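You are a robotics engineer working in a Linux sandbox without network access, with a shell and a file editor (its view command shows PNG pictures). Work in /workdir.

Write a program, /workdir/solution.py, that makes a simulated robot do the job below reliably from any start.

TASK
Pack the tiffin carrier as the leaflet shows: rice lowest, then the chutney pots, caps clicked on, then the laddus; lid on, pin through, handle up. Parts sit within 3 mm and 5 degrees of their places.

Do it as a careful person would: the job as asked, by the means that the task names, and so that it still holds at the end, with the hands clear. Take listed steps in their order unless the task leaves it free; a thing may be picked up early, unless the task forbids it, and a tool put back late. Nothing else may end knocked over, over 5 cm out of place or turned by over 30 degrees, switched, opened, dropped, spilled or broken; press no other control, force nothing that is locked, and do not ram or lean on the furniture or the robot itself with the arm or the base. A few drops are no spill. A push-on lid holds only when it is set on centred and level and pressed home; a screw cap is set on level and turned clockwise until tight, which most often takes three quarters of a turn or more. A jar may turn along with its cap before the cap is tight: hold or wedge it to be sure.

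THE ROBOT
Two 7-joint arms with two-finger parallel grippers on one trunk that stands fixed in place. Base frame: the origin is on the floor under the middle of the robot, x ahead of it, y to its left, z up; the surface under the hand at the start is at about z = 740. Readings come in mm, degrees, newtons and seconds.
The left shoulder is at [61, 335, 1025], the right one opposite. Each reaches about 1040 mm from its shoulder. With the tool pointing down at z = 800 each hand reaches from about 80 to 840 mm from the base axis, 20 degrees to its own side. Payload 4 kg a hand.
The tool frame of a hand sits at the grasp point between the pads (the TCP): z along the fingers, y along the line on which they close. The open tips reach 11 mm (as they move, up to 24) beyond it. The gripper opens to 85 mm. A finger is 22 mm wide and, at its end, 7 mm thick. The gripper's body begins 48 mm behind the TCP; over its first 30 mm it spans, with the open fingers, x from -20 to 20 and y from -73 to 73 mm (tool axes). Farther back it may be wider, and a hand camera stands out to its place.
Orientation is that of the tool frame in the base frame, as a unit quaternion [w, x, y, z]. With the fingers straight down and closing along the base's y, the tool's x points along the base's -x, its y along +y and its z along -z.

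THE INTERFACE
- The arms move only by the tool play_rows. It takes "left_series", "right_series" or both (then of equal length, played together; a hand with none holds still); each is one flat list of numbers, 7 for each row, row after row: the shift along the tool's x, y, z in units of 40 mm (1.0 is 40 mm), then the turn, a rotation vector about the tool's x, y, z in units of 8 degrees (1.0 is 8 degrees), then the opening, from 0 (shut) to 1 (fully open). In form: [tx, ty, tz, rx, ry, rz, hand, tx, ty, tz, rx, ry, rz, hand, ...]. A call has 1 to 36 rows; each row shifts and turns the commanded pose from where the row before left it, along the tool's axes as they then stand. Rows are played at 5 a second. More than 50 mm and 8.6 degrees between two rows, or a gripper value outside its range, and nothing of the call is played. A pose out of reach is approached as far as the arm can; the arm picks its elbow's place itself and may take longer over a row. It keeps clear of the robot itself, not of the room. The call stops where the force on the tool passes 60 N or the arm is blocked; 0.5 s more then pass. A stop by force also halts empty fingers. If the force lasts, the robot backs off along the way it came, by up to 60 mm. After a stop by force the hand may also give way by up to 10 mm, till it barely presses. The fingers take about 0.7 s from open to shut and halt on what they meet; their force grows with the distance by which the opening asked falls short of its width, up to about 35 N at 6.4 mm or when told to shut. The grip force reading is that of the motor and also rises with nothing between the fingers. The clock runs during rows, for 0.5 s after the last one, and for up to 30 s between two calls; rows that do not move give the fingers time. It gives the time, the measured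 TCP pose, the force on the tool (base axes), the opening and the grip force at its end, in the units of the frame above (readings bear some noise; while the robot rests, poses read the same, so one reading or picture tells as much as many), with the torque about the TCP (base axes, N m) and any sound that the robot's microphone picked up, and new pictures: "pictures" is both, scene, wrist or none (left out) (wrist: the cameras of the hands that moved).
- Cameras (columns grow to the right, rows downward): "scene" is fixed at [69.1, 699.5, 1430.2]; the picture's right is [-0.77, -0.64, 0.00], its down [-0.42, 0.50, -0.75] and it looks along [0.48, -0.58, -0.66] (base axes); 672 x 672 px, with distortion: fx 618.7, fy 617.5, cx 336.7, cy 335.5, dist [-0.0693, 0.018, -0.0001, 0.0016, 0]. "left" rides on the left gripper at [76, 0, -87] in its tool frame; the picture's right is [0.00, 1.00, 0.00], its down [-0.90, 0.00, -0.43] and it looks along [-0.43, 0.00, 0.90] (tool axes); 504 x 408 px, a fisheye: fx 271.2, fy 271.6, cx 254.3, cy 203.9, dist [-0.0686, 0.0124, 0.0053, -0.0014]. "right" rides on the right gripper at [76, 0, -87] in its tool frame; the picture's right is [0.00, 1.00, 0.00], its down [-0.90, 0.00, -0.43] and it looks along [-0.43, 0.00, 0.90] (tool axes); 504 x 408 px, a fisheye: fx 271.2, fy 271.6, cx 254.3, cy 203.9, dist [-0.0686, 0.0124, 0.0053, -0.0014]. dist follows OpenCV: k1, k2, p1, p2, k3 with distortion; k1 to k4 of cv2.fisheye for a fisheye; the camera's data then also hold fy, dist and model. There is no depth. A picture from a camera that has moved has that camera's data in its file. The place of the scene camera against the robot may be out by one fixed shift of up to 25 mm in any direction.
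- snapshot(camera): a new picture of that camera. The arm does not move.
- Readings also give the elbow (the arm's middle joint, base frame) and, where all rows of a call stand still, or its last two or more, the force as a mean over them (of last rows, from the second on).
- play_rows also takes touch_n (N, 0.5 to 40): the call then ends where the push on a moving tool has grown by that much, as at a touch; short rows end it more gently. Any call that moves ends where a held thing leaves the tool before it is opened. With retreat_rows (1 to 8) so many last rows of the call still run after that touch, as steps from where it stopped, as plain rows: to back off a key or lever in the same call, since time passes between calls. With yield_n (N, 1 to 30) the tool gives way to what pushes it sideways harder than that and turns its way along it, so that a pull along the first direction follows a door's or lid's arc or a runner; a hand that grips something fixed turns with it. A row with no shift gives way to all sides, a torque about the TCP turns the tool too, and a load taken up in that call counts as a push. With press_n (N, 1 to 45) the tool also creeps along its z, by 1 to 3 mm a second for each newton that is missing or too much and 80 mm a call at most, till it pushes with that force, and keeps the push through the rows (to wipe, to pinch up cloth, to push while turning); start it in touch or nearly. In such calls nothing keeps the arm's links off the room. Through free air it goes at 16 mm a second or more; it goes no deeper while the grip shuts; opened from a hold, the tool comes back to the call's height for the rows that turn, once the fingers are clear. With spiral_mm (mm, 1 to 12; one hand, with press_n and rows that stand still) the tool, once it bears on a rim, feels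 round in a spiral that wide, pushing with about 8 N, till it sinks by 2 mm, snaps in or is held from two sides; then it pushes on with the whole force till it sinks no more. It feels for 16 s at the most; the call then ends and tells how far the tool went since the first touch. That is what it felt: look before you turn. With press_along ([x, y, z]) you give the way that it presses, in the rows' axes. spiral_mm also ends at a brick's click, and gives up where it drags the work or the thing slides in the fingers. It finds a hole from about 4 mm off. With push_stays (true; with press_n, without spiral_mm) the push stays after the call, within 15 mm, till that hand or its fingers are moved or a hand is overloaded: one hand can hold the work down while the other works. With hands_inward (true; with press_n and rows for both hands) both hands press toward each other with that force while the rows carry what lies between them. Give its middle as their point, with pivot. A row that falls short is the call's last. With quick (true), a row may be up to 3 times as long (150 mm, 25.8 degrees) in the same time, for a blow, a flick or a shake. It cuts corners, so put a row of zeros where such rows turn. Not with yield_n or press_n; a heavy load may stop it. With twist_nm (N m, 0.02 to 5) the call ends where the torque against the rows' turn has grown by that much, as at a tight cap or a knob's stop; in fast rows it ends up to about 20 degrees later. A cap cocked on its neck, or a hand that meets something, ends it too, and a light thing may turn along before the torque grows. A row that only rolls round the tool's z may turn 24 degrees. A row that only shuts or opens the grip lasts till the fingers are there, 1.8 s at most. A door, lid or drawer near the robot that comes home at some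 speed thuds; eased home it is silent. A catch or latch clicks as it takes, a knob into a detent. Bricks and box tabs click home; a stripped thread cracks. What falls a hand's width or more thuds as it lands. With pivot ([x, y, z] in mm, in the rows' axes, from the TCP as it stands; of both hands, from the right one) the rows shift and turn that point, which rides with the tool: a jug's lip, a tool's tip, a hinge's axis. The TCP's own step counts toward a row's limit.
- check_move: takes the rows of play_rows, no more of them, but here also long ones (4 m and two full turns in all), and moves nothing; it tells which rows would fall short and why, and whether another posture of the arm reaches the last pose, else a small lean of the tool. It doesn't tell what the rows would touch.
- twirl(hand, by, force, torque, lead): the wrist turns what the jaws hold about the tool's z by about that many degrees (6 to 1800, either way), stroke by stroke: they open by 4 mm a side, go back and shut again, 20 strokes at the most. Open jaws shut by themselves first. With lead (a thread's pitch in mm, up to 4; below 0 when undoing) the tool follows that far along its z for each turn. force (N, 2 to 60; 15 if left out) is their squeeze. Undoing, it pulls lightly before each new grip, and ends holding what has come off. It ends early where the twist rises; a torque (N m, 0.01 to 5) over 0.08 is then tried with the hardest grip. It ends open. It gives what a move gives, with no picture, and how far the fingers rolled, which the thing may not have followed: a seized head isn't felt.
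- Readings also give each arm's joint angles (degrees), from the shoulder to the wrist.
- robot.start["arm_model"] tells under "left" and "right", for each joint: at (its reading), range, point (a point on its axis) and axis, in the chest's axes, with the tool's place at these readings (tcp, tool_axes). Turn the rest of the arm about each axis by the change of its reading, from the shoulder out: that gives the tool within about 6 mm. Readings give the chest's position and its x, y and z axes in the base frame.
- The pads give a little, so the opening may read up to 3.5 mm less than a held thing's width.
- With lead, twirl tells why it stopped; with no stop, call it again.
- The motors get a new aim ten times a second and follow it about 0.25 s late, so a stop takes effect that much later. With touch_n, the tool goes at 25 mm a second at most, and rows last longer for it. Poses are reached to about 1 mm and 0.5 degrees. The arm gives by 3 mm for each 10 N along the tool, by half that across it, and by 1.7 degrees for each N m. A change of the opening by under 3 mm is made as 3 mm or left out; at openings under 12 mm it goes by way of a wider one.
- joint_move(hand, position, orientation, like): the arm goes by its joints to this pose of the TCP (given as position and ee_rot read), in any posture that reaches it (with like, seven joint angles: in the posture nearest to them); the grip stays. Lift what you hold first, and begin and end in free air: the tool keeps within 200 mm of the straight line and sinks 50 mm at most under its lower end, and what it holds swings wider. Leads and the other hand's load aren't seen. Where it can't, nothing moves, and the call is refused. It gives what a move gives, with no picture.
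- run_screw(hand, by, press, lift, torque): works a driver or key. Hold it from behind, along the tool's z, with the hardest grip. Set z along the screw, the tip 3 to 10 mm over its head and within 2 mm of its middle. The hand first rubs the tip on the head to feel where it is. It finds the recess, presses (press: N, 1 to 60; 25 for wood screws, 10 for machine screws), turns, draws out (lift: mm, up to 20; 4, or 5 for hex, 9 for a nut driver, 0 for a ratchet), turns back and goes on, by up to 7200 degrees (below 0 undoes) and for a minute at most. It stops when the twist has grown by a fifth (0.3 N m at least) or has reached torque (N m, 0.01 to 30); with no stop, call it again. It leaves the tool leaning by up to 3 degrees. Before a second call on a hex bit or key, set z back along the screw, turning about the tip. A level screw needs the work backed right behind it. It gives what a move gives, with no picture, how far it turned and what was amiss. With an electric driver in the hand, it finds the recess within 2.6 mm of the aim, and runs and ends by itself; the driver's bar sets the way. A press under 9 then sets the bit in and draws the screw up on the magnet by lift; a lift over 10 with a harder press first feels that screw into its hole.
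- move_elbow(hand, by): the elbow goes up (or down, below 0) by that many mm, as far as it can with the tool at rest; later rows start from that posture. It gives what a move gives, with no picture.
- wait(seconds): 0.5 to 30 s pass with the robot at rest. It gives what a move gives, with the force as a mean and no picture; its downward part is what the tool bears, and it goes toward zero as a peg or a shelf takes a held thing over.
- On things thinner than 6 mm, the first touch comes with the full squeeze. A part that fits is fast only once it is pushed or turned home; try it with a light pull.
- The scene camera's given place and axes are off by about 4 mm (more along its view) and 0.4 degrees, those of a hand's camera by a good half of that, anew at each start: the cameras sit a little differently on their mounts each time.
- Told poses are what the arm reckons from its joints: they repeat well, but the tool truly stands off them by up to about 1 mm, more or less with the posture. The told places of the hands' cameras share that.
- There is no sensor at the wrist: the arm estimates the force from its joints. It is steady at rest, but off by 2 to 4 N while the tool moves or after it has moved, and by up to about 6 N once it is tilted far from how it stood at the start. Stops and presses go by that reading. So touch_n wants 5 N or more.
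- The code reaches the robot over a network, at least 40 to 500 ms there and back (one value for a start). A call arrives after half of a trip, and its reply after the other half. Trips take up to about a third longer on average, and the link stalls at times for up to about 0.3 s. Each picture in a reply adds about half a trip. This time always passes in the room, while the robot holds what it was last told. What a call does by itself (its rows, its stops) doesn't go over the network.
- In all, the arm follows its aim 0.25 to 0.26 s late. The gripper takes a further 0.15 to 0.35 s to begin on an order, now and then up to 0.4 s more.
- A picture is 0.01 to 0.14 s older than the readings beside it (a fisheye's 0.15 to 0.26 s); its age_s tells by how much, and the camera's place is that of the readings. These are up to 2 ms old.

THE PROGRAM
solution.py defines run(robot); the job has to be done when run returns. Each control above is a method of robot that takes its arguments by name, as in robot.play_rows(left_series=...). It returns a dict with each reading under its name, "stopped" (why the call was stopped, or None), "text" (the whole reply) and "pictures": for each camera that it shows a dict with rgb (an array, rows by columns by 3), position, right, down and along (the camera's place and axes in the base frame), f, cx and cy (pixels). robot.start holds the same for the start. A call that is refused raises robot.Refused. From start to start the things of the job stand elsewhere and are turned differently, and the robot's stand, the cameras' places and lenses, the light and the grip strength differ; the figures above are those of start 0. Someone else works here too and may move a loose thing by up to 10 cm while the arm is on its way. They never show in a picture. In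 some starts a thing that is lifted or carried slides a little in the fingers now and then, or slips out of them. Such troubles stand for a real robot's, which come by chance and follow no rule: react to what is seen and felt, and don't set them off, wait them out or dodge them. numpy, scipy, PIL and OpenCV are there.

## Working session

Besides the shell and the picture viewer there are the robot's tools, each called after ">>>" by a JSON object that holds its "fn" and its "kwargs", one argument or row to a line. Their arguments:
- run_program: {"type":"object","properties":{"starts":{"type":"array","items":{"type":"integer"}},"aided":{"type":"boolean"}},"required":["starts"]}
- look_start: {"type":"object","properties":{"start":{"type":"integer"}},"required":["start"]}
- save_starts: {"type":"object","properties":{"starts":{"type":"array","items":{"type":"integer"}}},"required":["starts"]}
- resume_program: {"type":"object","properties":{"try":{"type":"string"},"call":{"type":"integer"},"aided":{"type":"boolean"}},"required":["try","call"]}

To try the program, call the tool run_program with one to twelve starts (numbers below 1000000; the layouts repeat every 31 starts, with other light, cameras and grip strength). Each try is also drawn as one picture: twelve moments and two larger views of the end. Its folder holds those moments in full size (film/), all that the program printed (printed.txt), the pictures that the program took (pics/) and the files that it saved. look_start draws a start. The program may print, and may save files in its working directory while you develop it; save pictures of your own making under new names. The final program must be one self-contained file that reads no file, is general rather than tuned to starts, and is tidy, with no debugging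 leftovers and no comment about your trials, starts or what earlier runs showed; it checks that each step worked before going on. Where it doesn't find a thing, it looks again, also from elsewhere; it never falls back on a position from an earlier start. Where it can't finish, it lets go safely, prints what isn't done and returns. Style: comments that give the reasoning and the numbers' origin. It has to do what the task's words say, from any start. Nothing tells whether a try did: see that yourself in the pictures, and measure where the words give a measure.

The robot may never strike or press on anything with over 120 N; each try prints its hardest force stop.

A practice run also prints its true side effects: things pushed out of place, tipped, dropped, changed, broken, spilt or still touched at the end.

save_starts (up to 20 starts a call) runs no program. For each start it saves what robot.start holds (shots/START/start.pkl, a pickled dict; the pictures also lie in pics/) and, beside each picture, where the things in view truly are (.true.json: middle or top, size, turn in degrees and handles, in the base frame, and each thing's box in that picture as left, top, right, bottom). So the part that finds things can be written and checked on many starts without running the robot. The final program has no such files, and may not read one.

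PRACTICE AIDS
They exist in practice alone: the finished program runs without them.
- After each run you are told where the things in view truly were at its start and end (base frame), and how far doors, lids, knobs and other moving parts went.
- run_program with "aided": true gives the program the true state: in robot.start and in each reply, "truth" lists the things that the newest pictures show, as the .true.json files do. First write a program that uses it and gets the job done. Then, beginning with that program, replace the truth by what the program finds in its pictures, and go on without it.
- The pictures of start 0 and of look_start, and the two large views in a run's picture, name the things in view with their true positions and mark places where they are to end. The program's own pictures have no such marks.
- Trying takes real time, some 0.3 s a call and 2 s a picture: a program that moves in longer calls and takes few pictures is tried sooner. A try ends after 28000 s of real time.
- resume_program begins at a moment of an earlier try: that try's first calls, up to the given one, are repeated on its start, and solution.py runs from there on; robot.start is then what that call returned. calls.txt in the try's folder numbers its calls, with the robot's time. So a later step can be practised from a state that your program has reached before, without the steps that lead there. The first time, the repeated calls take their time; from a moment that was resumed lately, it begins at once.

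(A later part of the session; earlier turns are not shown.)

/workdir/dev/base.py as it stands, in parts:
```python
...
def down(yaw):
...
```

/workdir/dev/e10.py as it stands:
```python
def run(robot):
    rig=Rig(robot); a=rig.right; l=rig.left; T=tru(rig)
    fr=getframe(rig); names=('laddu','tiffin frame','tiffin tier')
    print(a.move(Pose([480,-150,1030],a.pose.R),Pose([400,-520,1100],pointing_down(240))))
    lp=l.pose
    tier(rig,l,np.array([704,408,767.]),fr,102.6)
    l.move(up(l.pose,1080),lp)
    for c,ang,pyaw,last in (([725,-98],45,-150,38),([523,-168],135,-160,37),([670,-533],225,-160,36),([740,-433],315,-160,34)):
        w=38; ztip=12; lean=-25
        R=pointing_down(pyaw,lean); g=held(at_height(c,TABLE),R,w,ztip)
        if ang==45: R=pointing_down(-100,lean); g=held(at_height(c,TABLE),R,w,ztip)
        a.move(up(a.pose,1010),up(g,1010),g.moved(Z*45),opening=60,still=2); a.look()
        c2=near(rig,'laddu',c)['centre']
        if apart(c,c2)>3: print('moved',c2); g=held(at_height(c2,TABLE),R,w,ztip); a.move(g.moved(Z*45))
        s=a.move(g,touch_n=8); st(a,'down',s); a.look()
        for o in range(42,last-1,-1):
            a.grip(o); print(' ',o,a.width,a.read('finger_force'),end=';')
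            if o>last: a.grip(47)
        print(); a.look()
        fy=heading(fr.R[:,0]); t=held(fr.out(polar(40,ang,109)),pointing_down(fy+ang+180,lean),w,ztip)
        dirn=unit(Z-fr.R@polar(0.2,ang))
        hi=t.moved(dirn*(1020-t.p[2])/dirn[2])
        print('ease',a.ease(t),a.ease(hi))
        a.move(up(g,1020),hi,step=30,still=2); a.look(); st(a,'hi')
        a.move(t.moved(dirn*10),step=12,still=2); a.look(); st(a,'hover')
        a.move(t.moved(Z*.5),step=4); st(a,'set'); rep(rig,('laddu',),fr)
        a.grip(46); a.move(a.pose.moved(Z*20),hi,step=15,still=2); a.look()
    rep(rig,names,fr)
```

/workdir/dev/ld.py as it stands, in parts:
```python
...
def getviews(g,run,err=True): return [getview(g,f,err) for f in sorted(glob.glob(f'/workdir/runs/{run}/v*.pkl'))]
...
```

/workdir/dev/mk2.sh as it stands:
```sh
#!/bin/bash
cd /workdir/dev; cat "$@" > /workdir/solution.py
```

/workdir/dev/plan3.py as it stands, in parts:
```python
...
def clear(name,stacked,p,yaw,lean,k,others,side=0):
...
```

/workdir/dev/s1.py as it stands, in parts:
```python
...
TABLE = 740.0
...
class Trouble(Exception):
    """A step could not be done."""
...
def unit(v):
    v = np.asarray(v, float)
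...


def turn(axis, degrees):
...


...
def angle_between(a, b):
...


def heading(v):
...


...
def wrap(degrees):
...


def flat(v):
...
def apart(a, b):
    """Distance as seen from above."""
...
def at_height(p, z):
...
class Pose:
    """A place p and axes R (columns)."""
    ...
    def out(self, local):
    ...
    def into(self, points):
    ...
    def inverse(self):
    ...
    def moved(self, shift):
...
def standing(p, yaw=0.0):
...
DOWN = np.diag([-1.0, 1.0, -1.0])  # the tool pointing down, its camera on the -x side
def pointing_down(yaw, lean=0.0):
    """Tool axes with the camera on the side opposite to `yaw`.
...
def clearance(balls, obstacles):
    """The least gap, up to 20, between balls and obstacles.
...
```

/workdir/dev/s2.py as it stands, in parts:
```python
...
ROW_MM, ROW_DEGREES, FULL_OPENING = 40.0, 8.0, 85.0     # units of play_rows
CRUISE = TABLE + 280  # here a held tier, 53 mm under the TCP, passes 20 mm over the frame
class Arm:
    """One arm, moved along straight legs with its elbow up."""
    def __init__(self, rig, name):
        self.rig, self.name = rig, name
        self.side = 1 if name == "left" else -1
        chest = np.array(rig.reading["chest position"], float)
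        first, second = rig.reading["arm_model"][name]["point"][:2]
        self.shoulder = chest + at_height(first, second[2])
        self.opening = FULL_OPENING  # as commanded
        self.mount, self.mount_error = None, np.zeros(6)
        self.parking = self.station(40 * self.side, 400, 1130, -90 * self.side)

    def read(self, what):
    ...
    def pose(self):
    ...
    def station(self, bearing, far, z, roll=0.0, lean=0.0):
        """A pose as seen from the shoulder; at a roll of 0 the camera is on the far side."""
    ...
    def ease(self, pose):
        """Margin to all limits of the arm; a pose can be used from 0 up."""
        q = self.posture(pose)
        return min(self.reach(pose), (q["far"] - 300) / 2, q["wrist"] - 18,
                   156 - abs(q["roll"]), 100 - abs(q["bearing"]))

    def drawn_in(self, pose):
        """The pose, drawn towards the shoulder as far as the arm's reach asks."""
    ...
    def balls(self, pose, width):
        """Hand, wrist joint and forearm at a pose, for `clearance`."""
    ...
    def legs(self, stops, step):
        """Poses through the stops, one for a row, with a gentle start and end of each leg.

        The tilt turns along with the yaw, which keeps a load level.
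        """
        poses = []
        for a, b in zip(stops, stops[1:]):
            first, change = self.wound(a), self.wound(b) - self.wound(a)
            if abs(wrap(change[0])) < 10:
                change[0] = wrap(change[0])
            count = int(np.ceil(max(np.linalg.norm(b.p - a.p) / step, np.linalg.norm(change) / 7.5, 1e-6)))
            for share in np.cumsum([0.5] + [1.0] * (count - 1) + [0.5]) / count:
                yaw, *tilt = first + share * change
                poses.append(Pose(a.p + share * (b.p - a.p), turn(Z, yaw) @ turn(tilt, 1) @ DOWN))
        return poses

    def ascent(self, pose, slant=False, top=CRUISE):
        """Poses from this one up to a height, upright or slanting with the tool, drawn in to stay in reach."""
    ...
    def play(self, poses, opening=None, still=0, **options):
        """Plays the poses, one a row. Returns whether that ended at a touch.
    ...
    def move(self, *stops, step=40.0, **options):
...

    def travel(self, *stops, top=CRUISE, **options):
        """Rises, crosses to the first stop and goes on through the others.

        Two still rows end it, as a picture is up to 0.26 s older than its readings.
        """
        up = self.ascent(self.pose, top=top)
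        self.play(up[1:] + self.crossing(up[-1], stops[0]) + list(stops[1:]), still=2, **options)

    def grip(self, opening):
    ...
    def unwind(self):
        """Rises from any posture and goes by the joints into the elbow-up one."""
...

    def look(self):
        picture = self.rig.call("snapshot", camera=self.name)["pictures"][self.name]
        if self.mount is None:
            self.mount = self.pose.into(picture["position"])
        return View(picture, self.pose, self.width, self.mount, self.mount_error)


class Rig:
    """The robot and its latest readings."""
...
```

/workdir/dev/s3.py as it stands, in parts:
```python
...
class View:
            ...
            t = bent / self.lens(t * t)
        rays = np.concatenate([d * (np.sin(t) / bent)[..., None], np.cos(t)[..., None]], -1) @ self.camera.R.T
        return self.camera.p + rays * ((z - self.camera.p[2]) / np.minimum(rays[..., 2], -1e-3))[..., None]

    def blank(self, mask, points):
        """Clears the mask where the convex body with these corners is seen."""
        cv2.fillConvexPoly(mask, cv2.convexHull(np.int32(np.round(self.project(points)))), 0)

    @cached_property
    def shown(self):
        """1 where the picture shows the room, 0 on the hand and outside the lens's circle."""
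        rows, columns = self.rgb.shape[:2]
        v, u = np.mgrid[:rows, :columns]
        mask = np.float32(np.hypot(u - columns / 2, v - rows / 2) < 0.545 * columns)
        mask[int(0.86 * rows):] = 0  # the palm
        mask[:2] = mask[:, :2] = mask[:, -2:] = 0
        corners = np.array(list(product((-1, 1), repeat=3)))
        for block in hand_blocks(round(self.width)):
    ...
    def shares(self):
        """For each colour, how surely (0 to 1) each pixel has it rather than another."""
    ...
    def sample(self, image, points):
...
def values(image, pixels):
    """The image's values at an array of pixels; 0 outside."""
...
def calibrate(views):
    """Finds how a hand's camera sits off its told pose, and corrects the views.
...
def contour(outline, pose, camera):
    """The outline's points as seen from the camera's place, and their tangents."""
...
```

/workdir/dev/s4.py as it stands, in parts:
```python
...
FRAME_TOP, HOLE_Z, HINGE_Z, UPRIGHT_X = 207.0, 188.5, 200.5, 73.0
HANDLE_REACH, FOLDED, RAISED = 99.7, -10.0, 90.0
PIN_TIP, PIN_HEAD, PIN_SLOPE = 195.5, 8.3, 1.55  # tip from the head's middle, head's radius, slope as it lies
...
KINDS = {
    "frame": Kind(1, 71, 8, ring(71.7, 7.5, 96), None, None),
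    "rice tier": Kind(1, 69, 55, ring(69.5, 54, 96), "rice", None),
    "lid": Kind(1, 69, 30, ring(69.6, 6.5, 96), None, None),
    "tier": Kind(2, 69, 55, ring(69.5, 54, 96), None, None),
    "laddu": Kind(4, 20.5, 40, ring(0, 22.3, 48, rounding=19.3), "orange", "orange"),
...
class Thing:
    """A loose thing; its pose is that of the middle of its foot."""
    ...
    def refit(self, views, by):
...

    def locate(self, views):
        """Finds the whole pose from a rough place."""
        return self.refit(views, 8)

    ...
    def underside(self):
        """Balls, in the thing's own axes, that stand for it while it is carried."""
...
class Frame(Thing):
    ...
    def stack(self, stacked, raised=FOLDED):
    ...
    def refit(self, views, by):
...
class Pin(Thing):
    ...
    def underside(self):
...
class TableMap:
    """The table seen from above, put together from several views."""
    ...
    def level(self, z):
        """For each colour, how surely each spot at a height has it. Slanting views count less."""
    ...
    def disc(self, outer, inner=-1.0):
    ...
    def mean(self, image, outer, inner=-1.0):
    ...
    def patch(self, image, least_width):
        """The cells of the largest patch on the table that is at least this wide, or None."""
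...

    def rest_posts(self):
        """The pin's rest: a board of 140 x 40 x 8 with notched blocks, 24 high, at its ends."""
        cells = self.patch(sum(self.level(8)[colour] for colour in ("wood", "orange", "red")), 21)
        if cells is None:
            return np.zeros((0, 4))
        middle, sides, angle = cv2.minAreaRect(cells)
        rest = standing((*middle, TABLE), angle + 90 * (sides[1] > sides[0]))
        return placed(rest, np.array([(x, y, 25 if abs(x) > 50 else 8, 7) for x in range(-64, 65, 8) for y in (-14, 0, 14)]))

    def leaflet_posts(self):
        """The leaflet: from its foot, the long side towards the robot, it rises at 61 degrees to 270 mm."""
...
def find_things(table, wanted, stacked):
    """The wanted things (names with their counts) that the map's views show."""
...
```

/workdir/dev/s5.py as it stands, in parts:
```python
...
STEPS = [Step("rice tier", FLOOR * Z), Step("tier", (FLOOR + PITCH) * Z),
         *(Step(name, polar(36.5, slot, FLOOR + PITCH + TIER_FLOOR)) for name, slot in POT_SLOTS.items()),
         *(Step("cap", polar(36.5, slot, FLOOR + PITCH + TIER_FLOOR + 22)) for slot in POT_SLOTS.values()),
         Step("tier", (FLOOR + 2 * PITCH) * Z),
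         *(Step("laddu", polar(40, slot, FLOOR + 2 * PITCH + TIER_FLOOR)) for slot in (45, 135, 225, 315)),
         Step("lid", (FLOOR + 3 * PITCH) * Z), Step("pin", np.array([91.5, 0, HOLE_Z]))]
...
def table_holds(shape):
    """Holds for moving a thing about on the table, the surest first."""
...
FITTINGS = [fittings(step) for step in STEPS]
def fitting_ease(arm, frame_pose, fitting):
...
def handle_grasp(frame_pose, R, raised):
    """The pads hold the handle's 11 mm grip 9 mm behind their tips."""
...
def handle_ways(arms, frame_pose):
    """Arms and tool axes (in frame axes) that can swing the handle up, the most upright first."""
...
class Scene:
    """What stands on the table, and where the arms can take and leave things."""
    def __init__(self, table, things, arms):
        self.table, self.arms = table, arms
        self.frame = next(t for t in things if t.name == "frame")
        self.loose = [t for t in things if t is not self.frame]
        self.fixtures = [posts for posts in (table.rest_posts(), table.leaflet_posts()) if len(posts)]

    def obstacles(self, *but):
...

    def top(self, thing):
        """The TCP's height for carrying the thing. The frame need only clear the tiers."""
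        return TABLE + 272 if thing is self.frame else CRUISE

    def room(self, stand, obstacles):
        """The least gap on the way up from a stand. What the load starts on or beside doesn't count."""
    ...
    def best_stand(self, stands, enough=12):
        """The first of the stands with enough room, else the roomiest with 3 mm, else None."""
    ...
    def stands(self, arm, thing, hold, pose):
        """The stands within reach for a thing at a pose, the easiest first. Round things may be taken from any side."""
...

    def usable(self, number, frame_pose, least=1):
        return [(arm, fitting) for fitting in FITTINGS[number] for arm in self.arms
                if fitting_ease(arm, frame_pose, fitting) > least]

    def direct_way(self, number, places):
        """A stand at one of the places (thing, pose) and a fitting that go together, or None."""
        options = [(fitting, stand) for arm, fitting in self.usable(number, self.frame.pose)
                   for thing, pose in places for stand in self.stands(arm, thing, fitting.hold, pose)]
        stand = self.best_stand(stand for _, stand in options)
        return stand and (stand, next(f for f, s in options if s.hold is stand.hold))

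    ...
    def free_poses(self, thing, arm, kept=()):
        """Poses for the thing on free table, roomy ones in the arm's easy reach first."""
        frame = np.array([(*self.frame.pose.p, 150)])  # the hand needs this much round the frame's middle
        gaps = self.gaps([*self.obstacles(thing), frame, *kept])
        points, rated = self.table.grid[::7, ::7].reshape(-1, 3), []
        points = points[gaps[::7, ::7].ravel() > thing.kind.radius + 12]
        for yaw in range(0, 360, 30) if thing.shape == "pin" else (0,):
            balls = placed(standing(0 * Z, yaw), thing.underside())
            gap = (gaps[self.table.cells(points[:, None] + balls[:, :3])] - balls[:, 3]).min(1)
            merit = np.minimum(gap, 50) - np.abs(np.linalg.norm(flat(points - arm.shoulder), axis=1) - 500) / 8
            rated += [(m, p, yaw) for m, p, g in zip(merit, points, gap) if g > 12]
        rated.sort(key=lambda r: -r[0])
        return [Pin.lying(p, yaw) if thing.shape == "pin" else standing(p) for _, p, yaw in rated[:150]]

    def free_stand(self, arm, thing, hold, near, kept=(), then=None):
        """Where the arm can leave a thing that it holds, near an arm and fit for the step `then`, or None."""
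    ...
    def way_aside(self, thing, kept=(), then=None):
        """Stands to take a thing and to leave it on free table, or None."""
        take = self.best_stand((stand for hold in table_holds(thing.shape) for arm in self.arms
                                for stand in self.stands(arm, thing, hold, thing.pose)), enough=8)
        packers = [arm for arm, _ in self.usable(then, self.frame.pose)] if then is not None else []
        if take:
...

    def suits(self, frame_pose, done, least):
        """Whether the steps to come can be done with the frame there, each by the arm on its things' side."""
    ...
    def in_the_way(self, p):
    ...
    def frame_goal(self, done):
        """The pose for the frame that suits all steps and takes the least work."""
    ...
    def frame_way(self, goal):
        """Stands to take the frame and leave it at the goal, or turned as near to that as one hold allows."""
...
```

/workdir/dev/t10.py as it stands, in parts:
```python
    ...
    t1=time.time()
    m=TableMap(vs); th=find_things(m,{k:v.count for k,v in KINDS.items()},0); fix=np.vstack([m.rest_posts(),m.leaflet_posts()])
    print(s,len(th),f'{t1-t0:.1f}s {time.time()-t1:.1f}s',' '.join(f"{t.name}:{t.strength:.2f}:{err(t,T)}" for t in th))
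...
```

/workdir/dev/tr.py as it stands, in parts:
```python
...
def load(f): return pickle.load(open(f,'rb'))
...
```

```bash
cd /workdir/dev && python3 - <<'E'
import re
s=open('s2.py').read()
s=s.replace('''        self.opening = FULL_OPENING  # as commanded
''','''        self.opening = FULL_OPENING  # as commanded
        self.pivot = np.zeros(3)     # the point, in tool axes, that keeps to straight lines
''')
s=s.replace('''            count = int(np.ceil(max(np.linalg.norm(b.p - a.p) / step, np.linalg.norm(change) / 7.5, 1e-6)))
            for share in np.cumsum([0.5] + [1.0] * (count - 1) + [0.5]) / count:
                yaw, *tilt = first + share * change
                poses.append(Pose(a.p + share * (b.p - a.p), turn(Z, yaw) @ turn(tilt, 1) @ DOWN))
''','''            start, way = a.out(self.pivot), b.out(self.pivot) - a.out(self.pivot)
            count = int(np.ceil(max(np.linalg.norm(way) / step, np.linalg.norm(change) / 7.5, 1e-6)))
            for share in np.cumsum([0.5] + [1.0] * (count - 1) + [0.5]) / count:
                yaw, *tilt = first + share * change
                R = turn(Z, yaw) @ turn(tilt, 1) @ DOWN
                poses.append(Pose(start + share * way - R @ self.pivot, R))
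''')
s=s.replace('''    def travel(self''','''    def feel(self, goal, step):
        """Moves until something is met, and returns whether it was.

        The force reading wanders by up to 4 N, so a touch must come twice at one place.
        """
        last = None
        while self.move(goal, step=step, touch_n=6, still=2):
            if last is not None and np.linalg.norm(self.pose.p - last) < 2:
                return True
            last = self.pose.p
        return False

    def travel(self''')
s=s.replace('''    def look(self):''','''    def viewpoint(self, point, R, z=CRUISE):
        """The pose that has the camera above the point, as far as the arm reaches."""
        return self.drawn_in(Pose(at_height(point - R @ self.mount, z), R))

    def look(self):''')
open('s2.py','w').write(s)

s=open('s3.py').read()
s=s.replace('''    @cached_property
    def tones(self):''','''    def hide(self, points):
        """Leaves the convex body with these corners out of all that follows."""
        self.blank(self.shown, points)
        self.edge_maps.clear()

    @cached_property
    def tones(self):''')
open('s3.py','w').write(s)

s=open('s4.py').read()
s=s.replace('''    def locate(self, views):
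        """Finds the whole pose from a rough place."""''','''    def in_view(self, view, share=0.3):
        return view.sample(view.shown, contour(self.outline, self.pose, view.camera.p)[0]).mean() > share

    def locate(self, views):
        """Finds the whole pose from a rough place."""''')
s=s.replace('''    def rest_posts(self):
        """The pin's rest: a board of 140 x 40 x 8 with notched blocks, 24 high, at its ends."""
        cells = self.patch(sum(self.level(8)[colour] for colour in ("wood", "orange", "red")), 21)
''','''    def rest_posts(self, things):
        """The pin's rest: a board of 140 x 40 x 8 with notched blocks, 24 high, at its ends."""
        wood = sum(self.level(8)[colour] for colour in ("wood", "orange", "red"))
        for thing in things:
            if thing.shape != "pin":
                wood[np.linalg.norm(self.grid - thing.pose.p, axis=2) < thing.kind.radius + 8] = 0
        cells = self.patch(cv2.morphologyEx(wood, cv2.MORPH_CLOSE, self.disc(9)), 21)  # the pin may lie across it
''')
open('s4.py','w').write(s)
s=open('s5.py').read()
s=s.replace("table.rest_posts(), ","table.rest_posts(things), ")
s=s.replace('''        """The TCP's height for carrying the thing. The frame need only clear the tiers."""
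        return TABLE + 272 if thing is self.frame else CRUISE''','''        """The TCP's height for carrying the thing. The frame need only clear the tiers, the pin's tip the leaflet."""
        return {"frame": TABLE + 272, "pin": TABLE + 310}.get(thing.shape, CRUISE)''')
open('s5.py','w').write(s)
E
sed -i 's/m.rest_posts()/m.rest_posts(th)/' t9.py t10.py
cat > s6.py <<'E'


# ---------------------------------------------------------------- carrying

class Carry:
    """One thing's way in one hand, from its stand to its place."""

    def __init__(self, scene, stand):
        self.scene, self.source = scene, stand
        self.arm, self.thing, self.hold = stand[:3]
        self.top = scene.top(self.thing)
        self.in_hand = None  # the thing's pose in tool axes, while it is held

    def way_up(self, tool, slant=False):
        return self.arm.ascent(tool, slant, self.top)

    def rise(self, slant=False):
        self.arm.play(self.way_up(self.arm.pose, slant)[1:], still=2)

    def lower(self, way):
        """Goes down a way up, feeling for anything that has come into it."""
        for stop in way[::-1]:
            if self.arm.feel(stop, 5):
                raise Trouble(f"something is in the way of the {self.thing.name}")

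    def sight(self, by):
        view = self.arm.look()
        if self.thing.in_view(view) and not self.thing.refit([view], by):
            raise Trouble(f"the {self.thing.name} is no longer where it was")
        return view

    def take(self):
        """Someone may move the thing at any time, so it is looked at from the top, halfway and between the fingers."""
        arm, thing, slant = self.arm, self.thing, self.source.slant
        thing.pose = self.source.pose

        def way():
            return self.way_up(thing.pose @ self.hold.tool, slant)

        arm.travel(way()[-1], opening=self.hold.opening)
        self.scene.check_around(thing, self.sight(10))
        try:
            arm.play(way()[:3:-1], still=2)
            self.sight(4)
            self.lower([way()[0], way()[2]] if slant else way()[:1])
            self.sight(3)
            self.close()
        finally:
            self.rise(slant)

    def close(self):
        arm, hold = self.arm, self.hold
        seen, planned = arm.pose.inverse() @ self.thing.pose, hold.tool.inverse()
        if self.thing.shape == "laddu":
            # A laddu dents from 7 N on. Asking for 1.7 mm less than its width gives about 4.5 N.
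            asked = 40.0
            while arm.grip(asked) and arm.read("finger_force") < 3 and asked > 34:
                asked = min(arm.width - 1.7, asked - 0.5)
                arm.grip(46)  # the opening only follows changes of over 3 mm
        else:
            arm.grip(0)
        if abs(arm.width - hold.width) > (2 if hold.width < 5 else 3.5):
            arm.grip(hold.opening)
            raise Trouble(f"the fingers missed the {self.thing.name}")
        # The jaws centre and align the thing along their closing line; the rest is as it was seen.
        self.in_hand = planned.moved((seen.p - planned.p) * (1, 0, 1))
        arm.pivot = self.in_hand.out(PIN_TIP / 2 * X * (self.thing.shape == "pin"))

    def release(self):
        self.arm.grip(self.hold.release)
        self.in_hand, self.arm.pivot = None, np.zeros(3)

    def is_held(self):
        return self.in_hand is not None and self.arm.width > self.hold.width - (2 if self.hold.width < 5 else 5)

    def look(self):
        """A picture past the load, whose pose in the fingers is checked first."""
        view, thing = self.arm.look(), self.thing
        if not self.is_held():
            raise Trouble(f"the {thing.name} has left the hand")
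        thing.pose = view.tool @ self.in_hand
        self.track(view)
        if thing.shape != "frame":
            foot = thing.underside()[:, :3] * 1.05
            view.hide(thing.pose.out(np.vstack([foot, foot + thing.kind.height * Z])))
        return view

    def track(self, view):
        pass

    def set_down(self, goal, early):
        """Lowers the load until it bears, which may be so many mm above the goal."""
        arm = self.arm
        if self.thing.shape == "laddu":
            arm.move(goal.moved(0.5 * Z), step=4)  # its light hold would slide before a touch is felt
        elif not arm.feel(goal.moved(-7 * Z), 2) or arm.pose.p[2] - goal.p[2] > early:
            raise Trouble(f"the {self.thing.name} does not come to rest at its height")

    def leave(self, stand):
        """Puts the load down on the table."""
        arm = self.arm

        def way():
            return self.way_up(stand.pose @ self.in_hand.inverse(), stand.slant)

        arm.travel(way()[-1], top=self.top)
        self.look()
        try:
            arm.play(way()[:3:-1])
            self.lower(way()[2:3])
            self.set_down(way()[0], 8)
            self.release()
            self.thing.pose = stand.pose
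        finally:
            self.rise(stand.slant)

    def sight_frame(self, by):
        if not self.scene.frame.refit([self.look()], by):
            raise Trouble("the frame is no longer where it was")

    def pack(self, fitting):
        """Lowers the load to its place in the frame."""
        arm, frame = self.arm, self.scene.frame

        def goal():
            return frame.pose @ fitting.place @ self.in_hand.inverse()

        arm.travel(arm.viewpoint(frame.pose.p, goal().R))
        self.sight_frame(10)
        arm.move(goal().moved(fitting.entry), step=30, still=2)
        try:
            self.lower([goal().moved(12 * Z)])
            self.look()
            arm.move(goal().moved(8 * Z), step=4)
            self.set_down(goal(), 4 if self.thing.shape == "cap" else 2.5)
            if self.thing.shape == "cap":
                self.press()
            self.release()
        finally:
            self.rise()

    def press(self):
        """Presses the cap until it clicks."""
        arm = self.arm
        # The arm gives twice as much along the tool as across it: this way of creeping pushes straight down.
        along, resting = unit((-Z @ arm.pose.R) * (0.5, 0.5, 1)), arm.read("force")[2]
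        for force in (12, 22, 30, 38, 45):
            arm.play([], still=8, press_n=force, press_along=[float(v) for v in along])
            clicked = "snap" in arm.rig.reading["text"]
            if clicked:
                break
        for _ in range(3):
            push = arm.read("force")[2] - resting
            if push > 3:
                arm.move(arm.pose.moved(-0.28 * push * arm.pose.R @ along), step=4)
        if not clicked:
            raise Trouble("the cap does not click")

    def thread(self, fitting):
        """Pushes the pin through both uprights."""
        arm, frame = self.arm, self.scene.frame

        def goal(tip):
            return frame.pose @ fitting.place.moved((tip + PIN_TIP - fitting.place.p[0]) * X) @ self.in_hand.inverse()

        arm.travel(arm.viewpoint(frame.pose.p, goal(0).R, self.top), top=self.top)
        self.sight_frame(10)
        arm.travel(*self.way_up(goal(UPRIGHT_X + 14))[::-1], top=self.top)
        self.look()
        for tip in (UPRIGHT_X - 10, -UPRIGHT_X + 8, -UPRIGHT_X - 10, fitting.place.p[0] - PIN_TIP):
            arm.move(goal(tip), step=4, still=2)
            self.look()
        self.release()
        arm.move(arm.pose.moved(-50 * arm.pose.R[:, 2]), step=15)


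# --------------------------------------------------------------------- job

# Bearing, distance, roll and lean of the views over the table; the rolled ones help to calibrate.
SURVEY = ((22, 380, 0, -20), (22, 600, 0, -20), (-18, 600, 0, -20), (-18, 380, 0, -20), (0, 500, 100, 0), (0, 500, -100, 0))


class Job:
    def __init__(self, robot):
        self.rig = Rig(robot)
        self.arms = list(self.rig.arms)
        self.scene = self.carry = self.active = None
        self.done, self.finished = 0, False
        self.packed = {}  # by slot, the uppermost things in the top tier and their places in frame axes

    def use(self, arm):
        """Only one arm is over the table at a time."""
        if self.active not in (None, arm):
            self.active.travel(self.active.parking)
        self.active = arm
        return arm

    def sweep(self, arm, stations, skew):
        views = []
        for bearing, far, roll, lean in stations:
            self.use(arm).travel(arm.station((bearing + skew) * arm.side, far + 2 * skew, 1040, roll * arm.side, lean),
                                 opening=FULL_OPENING)
            views.append(arm.look())
        return views

    def survey(self):
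        """Finds all that is left to pack, looking again from other places if something is missing."""
        wanted = Counter(["frame"] + [step.name for step in STEPS[self.done:]])
        stacked = sum(KINDS[step.name].radius > 50 for step in STEPS[:self.done])
        for skew in (0, 9, -9):
            views = {arm: self.sweep(arm, SURVEY, skew) for arm in self.arms[::-1]}
            table = TableMap(sum(views.values(), []))
            for arm in self.arms:
                outer = [(62, far, 0, -20) for far in (600, 380)
                         if table.on_table[table.cells(arm.station(62 * arm.side, far, 0).p)]]
                views[arm] += self.sweep(arm, outer, skew)
            if self.scene is None:
                errors = {arm: calibrate(views[arm]) for arm in self.arms}
                views = {arm: views[arm] for arm in self.arms if errors[arm] is not None}
            table = TableMap(sum(views.values(), []))
            things = find_things(table, wanted, stacked)
            missing = wanted - Counter(thing.name for thing in things)
            if not missing:
                break
        else:
            raise Trouble("not found: " + ", ".join(missing))
        first, self.arms = self.scene is None, [arm for arm in self.arms if arm in views]
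        self.scene = Scene(table, things, self.arms)
        for arm in self.arms if first else ():
            error = calibrate(views[arm] + self.low_views(arm))
            arm.mount_error = errors[arm] if error is None else error

    def low_views(self, arm):
        """Two views from close over free table, which tell the camera's shift from its turn."""
        for spot in self.scene.free_poses(Thing("tier", standing(Z)), arm):
            outward = spot.p - arm.shoulder
            ways = [arm.ascent(arm.station(heading(outward), apart(spot.p, arm.shoulder), TABLE + 110, roll))
                    for roll in (-90, 90)]
            if all(arm.ease(way[0]) > 1 and clearance(arm.balls(way[0], FULL_OPENING), self.scene.obstacles()) > 19
                   for way in ways):
                return [self.use(arm).travel(*way[::-1]) or arm.look() for way in ways]
        return []

    def take(self, stand):
        self.use(stand.arm)
        self.carry = Carry(self.scene, stand)
        self.carry.take()
        return self.carry

    def set_aside(self, thing, kept=(), then=None):
        way = self.scene.way_aside(thing, kept, then)
        if way:
            self.take(way[0]).leave(way[1])
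        return bool(way)

    def prepare(self):
        """Lays the pin flat, and puts the empty frame where the hands can work in it."""
        scene = self.scene
        for pin in [t for t in scene.loose if t.shape == "pin" and not t.is_flat]:
            arm = self.use(min(self.arms, key=lambda a: apart(a.shoulder, pin.pose.p)))
            R = pointing_down(heading(arm.shoulder - pin.pose.p), -20)
            # Its height shows only in views from both sides.
            pin.locate([arm.travel(arm.viewpoint(pin.pose.out((80, side, 0)), R)) or arm.look() for side in (-110, 110, 0)])
            if not self.set_aside(pin, then=len(STEPS) - 1):
                raise Trouble("the pin can't be reached")
        if self.done == 0 and not scene.suits(scene.frame.pose, 0, 1):
            goal = scene.frame_goal(0)
            for thing in scene.in_the_way(goal.p):
                if not self.set_aside(thing, kept=[np.array([(*goal.p, 150)])]):
                    raise Trouble(f"the {thing.name} is in the way")
            for _ in range(3):
                take, leave = scene.frame_way(goal)
                self.take(take).leave(leave)
                if abs(wrap(leave.pose.yaw - goal.yaw)) < 1:
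                    break

    def plan(self):
        """A stand and a fitting for the step. A thing out of reach or hemmed in is first put elsewhere."""
        scene = self.scene
        for _ in range(4):
            things = [t for t in scene.loose if t.name == STEPS[self.done].name]
            things.sort(key=lambda t: apart(t.pose.p, scene.frame.pose.p), reverse=True)
            way = scene.direct_way(self.done, [(t, t.pose) for t in things])
            if way:
                return way
            others = sorted((t for t in scene.loose if t not in things),
                            key=lambda t: apart(t.pose.p, things[0].pose.p) - t.kind.radius)
            if not (any(self.set_aside(t, then=self.done) for t in things)
                    or any(self.set_aside(t, kept=[np.array([(*things[0].pose.p, 130)])]) for t in others[:3])):
                break
        raise Trouble(f"the {STEPS[self.done].name} can't be brought to its place")

    def step(self):
        stand, fitting = self.plan()
        thing, frame, slot = stand.thing, self.scene.frame, round(heading(STEPS[self.done].place))
        if thing.shape == "cap":
            fitting = fitting._replace(place=Pose(at_height(self.packed[slot][1], fitting.place.p[2]), fitting.place.R))
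        carry = self.take(stand)
        (carry.thread if thing.shape == "pin" else carry.pack)(fitting)
        self.done += 1
        self.scene.loose.remove(thing)
        self.scene.fresh = False
        if thing.kind.radius > 50:
            frame.stack(frame.stacked + 1)
            self.packed = {}
        elif thing.shape != "pin":
            self.packed[slot] = thing, fitting.place.p
        self.inspect(stand.arm)

    def inspect(self, arm):
        frame = self.scene.frame
        arm.travel(arm.viewpoint(frame.pose.p, arm.pose.R), opening=FULL_OPENING)
        view = arm.look()
        if not frame.refit([view], 6):
            raise Trouble("the frame is no longer where it was")
        for slot, (thing, place) in self.packed.items():
            thing.pose = frame.pose @ standing(place)
            thing.refit([view], 6)
            self.packed[slot] = thing, frame.pose.into(thing.pose.p)

    def raise_handle(self):
        frame = self.scene.frame
        arm, R = next(handle_ways(self.arms, frame.pose), (None, None))
        if arm is None:
            raise Trouble("the handle can't be reached")
        self.use(arm).travel(arm.viewpoint(frame.pose.p, frame.pose.R @ R), opening=30)
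        if not frame.refit([arm.look()], 10):
            raise Trouble("the frame is no longer where it was")
        grasp = handle_grasp(frame.pose, R, FOLDED)
        arm.travel(*arm.ascent(grasp)[:2:-1])
        arm.feel(grasp, 5)
        arm.grip(11.5)
        arm.play([handle_grasp(frame.pose, R, raised) for raised in np.arange(FOLDED, RAISED + 1, 2.5)], still=2)
        arm.grip(30)
        arm.move(arm.pose.moved(-20 * arm.pose.R[:, 2]), step=10)
        arm.travel(arm.parking, top=arm.pose.p[2])
        self.finished = True

    def put_down(self):
        """Frees the hand, on free table if there is any."""
        carry, scene = self.carry, self.scene
        if carry is None or carry.in_hand is None:
            return
        kept = [np.array([(*scene.frame.pose.p, 250)])]  # the frame may have been moved by 100 mm
        for _ in range(3):
            if not carry.is_held():
                break
            stand = carry.thing is not scene.frame and scene.free_stand(carry.arm, carry.thing, carry.hold, carry.arm, kept)
            try:
                return carry.leave(stand or carry.source)
            except Trouble as trouble:
                print(trouble)
                kept.append(np.array([(*(stand or carry.source).pose.p, 80)]))
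        else:
            raise Trouble(f"the {carry.thing.name} can't be put down")
        carry.release()

    def run(self):
        for arm in self.arms:
            arm.unwind()
        for _ in range(10):
            try:
                self.put_down()
                self.survey()
                self.prepare()
                while self.done < len(STEPS):
                    self.step()
                return self.raise_handle()
            except Trouble as trouble:
                print(f"{trouble}; looking again")
        self.put_down()


def run(robot):
    job = Job(robot)
    try:
        job.run()
    except Trouble as trouble:
        print(trouble)
    if not job.finished:
        print("Not done:", ", ".join([step.name for step in STEPS[job.done:]] + ["handle"]))
E
python3 - <<'E'
s=open('/workdir/dev/s5.py').read()
s=s.replace('''        self.table, self.arms = table, arms
''','''        self.table, self.arms, self.fresh = table, arms, True
''')
s=s.replace('''    def top(self, thing):''','''    def check_around(self, thing, view):
        """A neighbour that has left its place may now stand in the hand's way."""
        for other in () if self.fresh else self.loose:
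            if other is not thing and apart(other.pose.p, thing.pose.p) < 170 + other.kind.radius \\
                    and other.in_view(view, 0.6) and not other.refit([view], 4):
                inside = other.pose.out(other.outline[:, :3] * (0.7, 0.7, 1))
                if view.sample(view.shares["table"], inside).mean() > 0.2:
                    raise Trouble(f"the {other.name} has been moved")

    def top(self, thing):''')
open('/workdir/dev/s5.py','w').write(s)
E
cat > sim.py <<'E'
from t9 import *
use(globals(),'s2.py','s5.py','s6.py')
import sys,copy
class Bot:
    start={'chest position':[0,0,1024.5],'arm_model':{h:{'point':[[61,335*k,-128],[60,330*k,0]]} for h,k in(('left',1),('right',-1))}}
def load_scene(run):
    f=f'/workdir/dev/cache/{run}.pkl'
    if not os.path.exists(f):
        vs=getviews(globals(),run); ok=[]
        for h in('left','right'):
            w=[v for v in vs if v.hand==h and v.tool.p[2]>950]
            if calibrate(w) is not None: ok+=w
        m=TableMap(ok); th=find_things(m,{k:v.count for k,v in KINDS.items()},0); m.rp=m.rest_posts(th); m.lp=m.leaflet_posts(); hands={v.hand for v in ok}; m.views=[]; m.levels={}
        pickle.dump((m,th,hands),open(f,'wb'))
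    m,th,hands=pickle.load(open(f,'rb')); m.rest_posts=lambda t:m.rp; m.leaflet_posts=lambda:m.lp
    return m,th,hands
class FakeCarry:
    def __init__(s,job,st): s.job,s.st=job,st; st.thing.pose=st.pose
    def d(s,st):
        R=(st.pose@st.hold.tool).R
        return f"{st.arm.name[0]}{angle_between(R[:,2],-Z):.0f}{'s' if st.slant else ''}r{s.job.scene.room(st,s.job.scene.obstacles(st.thing)):.0f}"
    def leave(s,to):
        print(f"[MOVE {s.st.thing.name} {s.d(s.st)} {s.st.pose.p[:2].round()}->{to.pose.p[:2].round()} {s.d(to)}"+(f" by {wrap(to.pose.yaw-s.st.pose.yaw):.0f}" if s.st.thing.shape=='frame' else '')+']',end=' '); s.st.thing.pose=to.pose
    def pack(s,f): print(s.st.thing.name[:3]+':'+s.d(s.st),end=' ')
    thread=pack
class Sim(Job):
    def use(s,a): return a
    def take(s,st): return FakeCarry(s,st)
    def inspect(s,a): pass
def simulate(m,th,hands,tag):
    j=Sim(Bot); j.arms=[a for a in j.arms if a.name in hands]; j.scene=Scene(m,th,j.arms); t0=time.time()
    for a in j.arms: a.mount=np.array([76,0,-87.]); a.travel=lambda *a,**k:None; a.look=lambda:None
    for t in th:
        if t.shape=='pin': t.locate=lambda v:True
    print(tag,end=': ')
    try:
        j.prepare()
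        while j.done<15: j.step()
        print('H',[a.name[0] for a,R in handle_ways(j.arms,j.scene.frame.pose)][:1],end='')
    except Trouble as e: print('TROUBLE',e,end='')
    print(f' {time.time()-t0:.0f}s',flush=True)
    return j
if __name__=='__main__':
    os.makedirs('/workdir/dev/cache',exist_ok=True)
    for run in sys.argv[1:]: simulate(*load_scene(run),run)
E
timeout 560 python3 sim.py 022_start0 022_start25 022_start26 022_start30
```

```text
022_start0: ric:r0r20 tie:r15r20 gre:r15r20 red:r15r20 whi:r15r20 cap:l6r20 cap:r15r20 cap:r15r20 tie:l15r20 lad:r20r20 lad:r20r20 lad:r20r20 lad:l20r15 lid:l0r20 [MOVE pin r25r13 [ 743. -229.]->[ 546. -457.] r25r20] pin:r30r20 H ['l'] 1s
022_start25: TROUBLE the pin can't be reached 2s
022_start26: ric:r0r20 tie:r0r20 gre:r6r20 red:r15r20 whi:r15r20 cap:r6r20 cap:r15r11 cap:r22r17 tie:l0r20 lad:r20r20 lad:r20r20 lad:r20r20 lad:r20r20 lid:l0r20 [MOVE pin l40r20 [814. -89.]->[ 567. -331.] l40r20] pin:r30r20 H ['r'] 2s
022_start30: [MOVE frame l0r20 [568.  50.]->[600.   5.] l0r20 by 10] ric:r0r20 tie:l0r20 gre:l6r14 red:r15r20 whi:l15r19 cap:l6r20 cap:r15r20 cap:l15r20 tie:l0r20 lad:r20r20 lad:r20r20 lad:r20r20 lad:r11r20 lid:l0r20 [MOVE pin r22r20 [ 873. -103.]->[ 546. -457.] r22r20] pin:r30r20 H ['r'] 1s
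```

```bash
cd /workdir/dev && cat > t11.py <<'E'
from sim import *
m,th,hands=load_scene('022_start25'); j=Sim(Bot); j.arms=[j.rig.right]; sc=Scene(m,th,j.arms)
pin=[t for t in th if t.name=='pin'][0]
print(pin.pose.p,pin.pose.yaw, pin.pose.into(m.rp[:,:3]).min(0),pin.pose.into(m.rp[:,:3]).max(0))
st=[s for h in table_holds('pin') for s in sc.stands(j.rig.right,pin,h,pin.pose)]
print(len(st),[round(sc.room(s,sc.obstacles(pin))) for s in st])
take=sc.best_stand(st,8); print(take and take.hold.tool.p)
fp=sc.free_poses(pin,j.rig.right); print(len(fp),[(p.p[:2].round(),round(p.yaw)) for p in fp[:3]])
print(sc.usable(14,sc.frame.pose), sc.suits(sc.frame.pose,0,1))
E
python3 t11.py
```

```text
[ 308.6 -769.7  761.7] 51.88347846195537 [ 24.2 -14.6 -15.1] [152.2  13.5   3. ]
38 [6, 6, 5, 6, 6, 5, 5, 6, 6, 5, 8, 5, 5, 8, -5, -5, -5, -3, -3, -5, 10, 10, 9, 10, 10, 9, -4, -4, -6, -6, -6, -6, -4, -4, -5, -5, -5, -5]
[-13.7   0.   18.3]
150 [(array([  63., -835.]), 150), (array([  63., -835.]), 180), (array([  63., -835.]), -60)]
[] False
```

```bash
cd /workdir/dev && python3 - <<'E'
s=open('s5.py').read()
s=s.replace('''        self.fixtures = [posts''','''        self.goal = None  # the frame's pose to be, while it has yet to be put there
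        self.fixtures = [posts''')
s=s.replace('''    def usable(self, number, frame_pose, least=1):
        return [(arm, fitting) for fitting in FITTINGS[number] for arm in self.arms
                if fitting_ease(arm, frame_pose, fitting) > least]
''','''    def usable(self, number):
        return [(arm, fitting) for fitting in FITTINGS[number] for arm in self.arms
                if fitting_ease(arm, self.goal or self.frame.pose, fitting) > 0]
''')
s=s.replace("self.usable(number, self.frame.pose)","self.usable(number)").replace("self.usable(then, self.frame.pose)","self.usable(then)")
s=s.replace('''        frame = np.array([(*self.frame.pose.p, 150)])  # the hand needs this much round the frame's middle
''','''        # The hand needs 150 mm round the frame's middle.
        frame = np.array([(*pose.p, 150) for pose in (self.frame.pose, self.goal) if pose])
''')
open('s5.py','w').write(s)
s=open('s6.py').read()
a=s.index("    def prepare(self):"); b=s.index("    def plan(self):")
s=s[:a]+'''    def lay_pin_flat(self, pin):
        arm = self.use(min(self.arms, key=lambda a: apart(a.shoulder, pin.pose.p)))
        R = pointing_down(heading(arm.shoulder - pin.pose.p), -20)
        # Its height shows only in views from both sides.
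        pin.locate([arm.travel(arm.viewpoint(pin.pose.out((80, side, 0)), R)) or arm.look() for side in (-110, 110, 0)])
        if not (self.set_aside(pin, then=len(STEPS) - 1) or self.set_aside(pin)):
            raise Trouble("the pin can't be reached")

    def prepare(self):
        """Lays the pin flat, and puts the empty frame where the hands can work in it."""
        scene = self.scene
        if self.done == 0 and not scene.suits(scene.frame.pose, 0, 1.5):
            scene.goal = scene.frame_goal(0)
        for pin in [t for t in scene.loose if t.shape == "pin" and not t.is_flat]:
            self.lay_pin_flat(pin)
        while scene.goal:
            for thing in scene.in_the_way(scene.goal.p):
                if not self.set_aside(thing):
                    raise Trouble(f"the {thing.name} is in the way")
            take, leave = scene.frame_way(scene.goal)
            self.take(take).leave(leave)
            if abs(wrap(leave.pose.yaw - scene.goal.yaw)) < 1:
                scene.goal = None

'''+s[b:]
open('s6.py','w').write(s)
E
timeout 560 python3 sim.py 022_start25 020_start2 020_start10 020_start11 020_start13 020_start17 020_start22
```

```text
022_start25: [MOVE pin r42r8 [ 309. -770.]->[  63. -835.] r40r20] [MOVE frame r0r20 [ 492. -506.]->[ 495. -505.] r0r20 by 50] ric:r0r20 tie:r0r20 gre:r6r20 red:r15r20 whi:r22r9 cap:r6r20 cap:r15r20 cap:r22r18 tie:r0r20 lad:r20r20 lad:r20r20 lad:r20r20 lad:r20r20 lid:r0r20 pin:r30r20 H ['r'] 2s
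020_start2: [MOVE pin r19r5 [803.  -3.]->[ 483. -604.] r18r20] ric:r0r20 tie:r0r18 gre:r6r20 red:r15r14 whi:r15r20 cap:r6r20 cap:r15r16 [MOVE cap r25r20 [845. -44.]->[ 567. -331.] r25r20] cap:r15r20 tie:l0r20 lad:r20r20 lad:r20r20 lad:r20r20 [MOVE laddu r35sr8 [ 722. -108.]->[ 546. -457.] r35r20] lad:r11r20 lid:l0r20 pin:r30r20 H ['r'] 2s
020_start10: [MOVE pin r2r20 [ 493. -734.]->[  63. -835.] r0r20] [MOVE frame r0r20 [ 489. -414.]->[ 510. -430.] r0r20 by 10] ric:r0r20 tie:r0r20 gre:r15r20 [MOVE red pot l15r20 [ 291. -418.]->[ 567. -205.] l15r20] red:r15r20 whi:r15r17 cap:r15r20 cap:r15r20 cap:r15r20 tie:r15r20 lad:r20r20 lad:r20r20 lad:r11r20 [MOVE laddu r15r4 [ 630. -497.]->[ 336. -751.] r15r20] lad:r11r20 lid:r0r20 pin:r30r20 H ['r'] 4s
020_start11: [MOVE frame l0r20 [585.  74.]->[570.  50.] l0r20 by 30] ric:l0r18 tie:l0r20 gre:r6r20 red:r22r15 whi:r15r20 cap:r6r20 cap:r15r20 cap:r22r14 tie:l0r20 lad:l20r20 lad:r20r20 lad:r20r20 lad:r20r14 lid:l0r20 pin:r30r20 H ['l'] 3s
020_start13: [MOVE pin r31r9 [ 814. -168.]->[ 483. -604.] r30r20] ric:r0r20 tie:r0r19 gre:r6r20 red:r15r20 whi:r15r20 cap:r6r20 cap:r15r20 cap:r15r20 tie:l0r20 lad:r20r20 lad:r11r12 lad:r11r8 [MOVE laddu r25sr9 [723. -70.]->[ 546. -457.] r25r20] lad:r11r20 lid:l0r20 pin:r30r20 H ['r'] 3s
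020_start17: [MOVE frame l0r20 [482.  84.]->[465.  95.] l0r20 by -40] ric:r0r16 tie:r15r18 gre:l6r12 red:r15r20 whi:r15r20 cap:l6r20 cap:r15r20 cap:r15r20 tie:l35r20 lad:r20r20 lad:r20r20 lad:r20r20 lad:r20r20 lid:l0r20 [MOVE pin l15r20 [752. -23.]->[ 546. -205.] l15r20] pin:r30r20 H ['l'] 1s
020_start22: [MOVE pin r7r20 [ 701. -456.]->[ 441. -667.] r0r20] ric:r0r20 tie:r0r20 gre:r6r12 red:r15r20 whi:r15r20 cap:r6r20 cap:r15r20 cap:r22r5 tie:l0r20 lad:l20r14 lad:r20r20 lad:r20r20 lad:r20r19 lid:l0r20 pin:r30r20 H ['r'] 1s
```

```bash
cd /workdir && df -h . | tail -1; du -sh runs; ls runs/022_start0 runs/022_start0/pics | head -50 | tr '\n' ' '; head -8 runs/022_start0/calls.txt | cut -c1-150; du -sh runs/022_start0/pics
```

```text
/dev/vda        252G  2.1G   80G   3% /
531M	runs
runs/022_start0: calls.txt film film.png log.txt pics printed.txt solution.py v006.pkl v008.pkl v010.pkl v012.pkl v014.pkl v016.pkl v019.pkl v021.pkl v023.pkl v025.pkl v027.pkl v029.pkl  runs/022_start0/pics: 000_left.json 000_left.png 000_right.json 000_right.png 000_scene.json 000_scene.png 008_left.json 008_left.png 011_left.json 011_left.png 013_left.json 013_left.png 016_left.json 016_left.png 018_left.json 018_left.png 021_left.json 021_left.png 025_right.json 025_right.png 027_right.json 027_right.png 030_right.json 030_right.png 032_right.json 032_right.png 035_right.json 035_right.png 1 1.6 s play_rows
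2 6.3 s joint_move
3 7.9 s play_rows
4 11.5 s joint_move
5 14.9 s play_rows
6 15.0 s snapshot
7 17.8 s play_rows
8 17.9 s snapshot
5.2M	runs/022_start0/pics
```

```bash
cd /workdir/dev && python3 - <<'E'
s=open('s2.py').read()
s=s.replace('''156 - abs(q["roll"]), 100 - abs(q["bearing"]))''','''156 - abs(q["roll"]), 80 - abs(self.side * q["bearing"] - 20))''')
open('s2.py','w').write(s)
s=open('s5.py').read()
s=s.replace('''            merit = np.minimum(gap, 50) - np.abs(np.linalg.norm(flat(points - arm.shoulder), axis=1) - 500) / 8
''','''            merit = np.minimum(gap, 50) - np.abs(np.linalg.norm(flat(points - arm.shoulder), axis=1) - 500) / 8 \\
                - np.linalg.norm(points - self.frame.pose.p, axis=1) / 100
''')
open('s5.py','w').write(s)
E
cat > dbg.py <<'E'


# ======================= DEV ONLY
import pickle,time,traceback
np.set_printoptions(precision=1,suppress=True,linewidth=200)
_N=[0]; _J=[None]; _T0=time.time()
def _w(*a):
    with open('dev.txt','a') as f: print(f"#{_N[0]}",*a,file=f)
_call=Rig.call
def _logged(self,control,**a):
    r=_call(self,control,**a); _N[0]+=1
    with open('log.txt','a') as f:
        h=[k[:-7] for k in a if k.endswith('series')]+[a.get('hand',a.get('camera'))]
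        o='left' if h[0]=='right' else 'right'
        f.write(f"#{_N[0]} {control} { {k:(v if not k.endswith('series') else len(v)//7) for k,v in a.items()} }\n"+' | '.join(l for l in r['text'].split('\n') if not l.startswith((o,'chest')) and 'elbow:' not in l)+'\n')
    if control!='snapshot':
        x=[l for l in r['text'].split('\n') if not l.startswith(('left_','right_','clock','chest')) and 'as was asked' not in l]
        if x: _w('TEXT',x)
    return r
Rig.call=_logged
_look=Arm.look
def _l(self):
    v=_look(self); v.tag=_N[0]; v.truth=self.rig.reading.get('truth')
    p=dict(self.rig.reading['pictures'][self.name]); j=_J[0]; c=j and j.carry
    ctx=dict(done=j.done,frame=j.scene and (j.scene.frame.pose.p,j.scene.frame.pose.R,j.scene.frame.stacked),thing=c and c.thing.name,pose=c and (c.thing.pose.p,c.thing.pose.R),
             in_hand=c and c.in_hand and (c.in_hand.p,c.in_hand.R),who=[f.name for f in traceback.extract_stack()[-5:-1]]) if j else {}
    pickle.dump(dict(pic=p,p=v.tool.p,R=v.tool.R,w=v.width,err=self.mount_error,mount=self.mount,hand=self.name,truth=v.truth,ctx=ctx),open(f'v{_N[0]:03d}.pkl','wb'))
    return v
Arm.look=_l
_NAME={'frame':'tiffin frame','tier':'tiffin tier','lid':'tiffin lid','cap':'blue pot cap','pin':'locking pin','red pot':'chutney pot','green pot':'chutney pot','white pot':'chutney pot'}
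def _mid(th): return th.pose.out((91.5,0,0)) if th.name=='pin' else th.pose.out(Z*{'frame':103.5,'laddu':19,'cap':5.5}.get(th.shape,th.kind.height/2))
def _err(th,T):
    c=_mid(th); t=min((t for t in T or [] if t['name']==_NAME.get(th.name,th.name)),key=lambda t:np.linalg.norm(t['centre']-c),default=None)
    if t is None: return '-'
    s=f"e{c-t['centre']}"
    if th.name=='frame': s+=f"/{wrap(th.pose.yaw-t['yaw']):.1f}d"
    if th.name=='pin': s+=f"/{wrap(th.pose.yaw+180-t['yaw']):.1f}d"
    elif t.get('tilt'): s+=f" tilt{t['tilt']}"
    return s
_fit=Thing.fit
def _f(self,views,fr):
    p=self.pose; ok=_fit(self,views,fr)
    if len(views)==1 and not any(f.name=='check_around' for f in traceback.extract_stack()) or (len(views)==1 and not ok):
        _w(f"  fit {self.name} h{views[0].tool.p[2]-TABLE:.0f} s{self.strength:.2f} d{self.pose.p-p.p}",_err(self,getattr(views[0],'truth',None)),'' if ok else 'FAIL')
    return ok
Thing.fit=_f
def _wrap(cls,name,after=None):
    g=getattr(cls,name)
    def h(self,*a,**k):
        rig=_J[0].rig
        if not after: _w(name,getattr(getattr(self,'thing',None),'name',''),f"t={rig.reading['clock']:.0f}")
        r=g(self,*a,**k)
        if after: _w('  '+name,after(self,a,r))
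        return r
    setattr(cls,name,h)
for _n in('leave','pack','thread'): _wrap(Carry,_n)
for _n in('survey','raise_handle','put_down'): _wrap(Job,_n)
_tk=Carry.take
def _t(self):
    R=(self.source.pose@self.hold.tool).R
    _w('take',self.thing.name,self.arm.name,self.source.pose.p[:2],f"lean{angle_between(R[:,2],-Z):.0f}",'slant'*self.source.slant,f"t={self.arm.rig.reading['clock']:.0f} real={time.time()-_T0:.0f}"); _tk(self)
Carry.take=_t
_wrap(Carry,'close',lambda s,a,r:f"w{s.arm.width} f{s.arm.read('finger_force')} off{s.in_hand.p-s.hold.tool.inverse().p}")
_wrap(Carry,'set_down',lambda s,a,r:f"{s.arm.pose.p-a[0].p}")
_wrap(Carry,'look',lambda s,a,r:f"load {_err(s.thing,r.truth)} w{s.arm.width}")
def _packed(s,a,r):
    T=s.rig.reading.get('truth') or []; F=[t for t in T if t['name']=='tiffin frame']
    if not F: return ''
    F=standing(at_height(F[0]['centre'],TABLE),F[0]['yaw']); st=STEPS[s.done-1]
    t=min((t for t in T if t['name']==_NAME.get(st.name,st.name)),key=lambda t:np.linalg.norm(t['centre']-F.out(st.place+Z*15)),default=None)
    if t is None: return 'none'
    e=F.into(t['centre'])-st.place*(st.name!='pin'); _R.append(f"{st.name[:3]}{np.hypot(*e[:2]):.1f}"+(f"t{t['tilt']}" if t.get('tilt') and st.name!='pin' else ''))
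    return f"TRUE {st.name} off{e[:2]} foot{t['foot_top_z'][0]-TABLE-st.place[2]:.1f} tilt{t.get('tilt')}"
_R=[]
_wrap(Job,'inspect',_packed)
_ji=Job.__init__
def _i(self,robot): _J[0]=self; _ji(self,robot)
Job.__init__=_i
_ti=Trouble.__init__
def _tt(self,*a): _w('TROUBLE',*a); Exception.__init__(self,*a)
Trouble.__init__=_tt
_run=run
def run(robot):
    try: _run(robot)
    finally: print(' '.join(_R),f"real {time.time()-_T0:.0f}s")
E
bash mk2.sh s1.py s2.py s3.py s4.py s5.py s6.py dbg.py && cd .. && python3 -c "import solution" && echo ok
```

```text
ok
```

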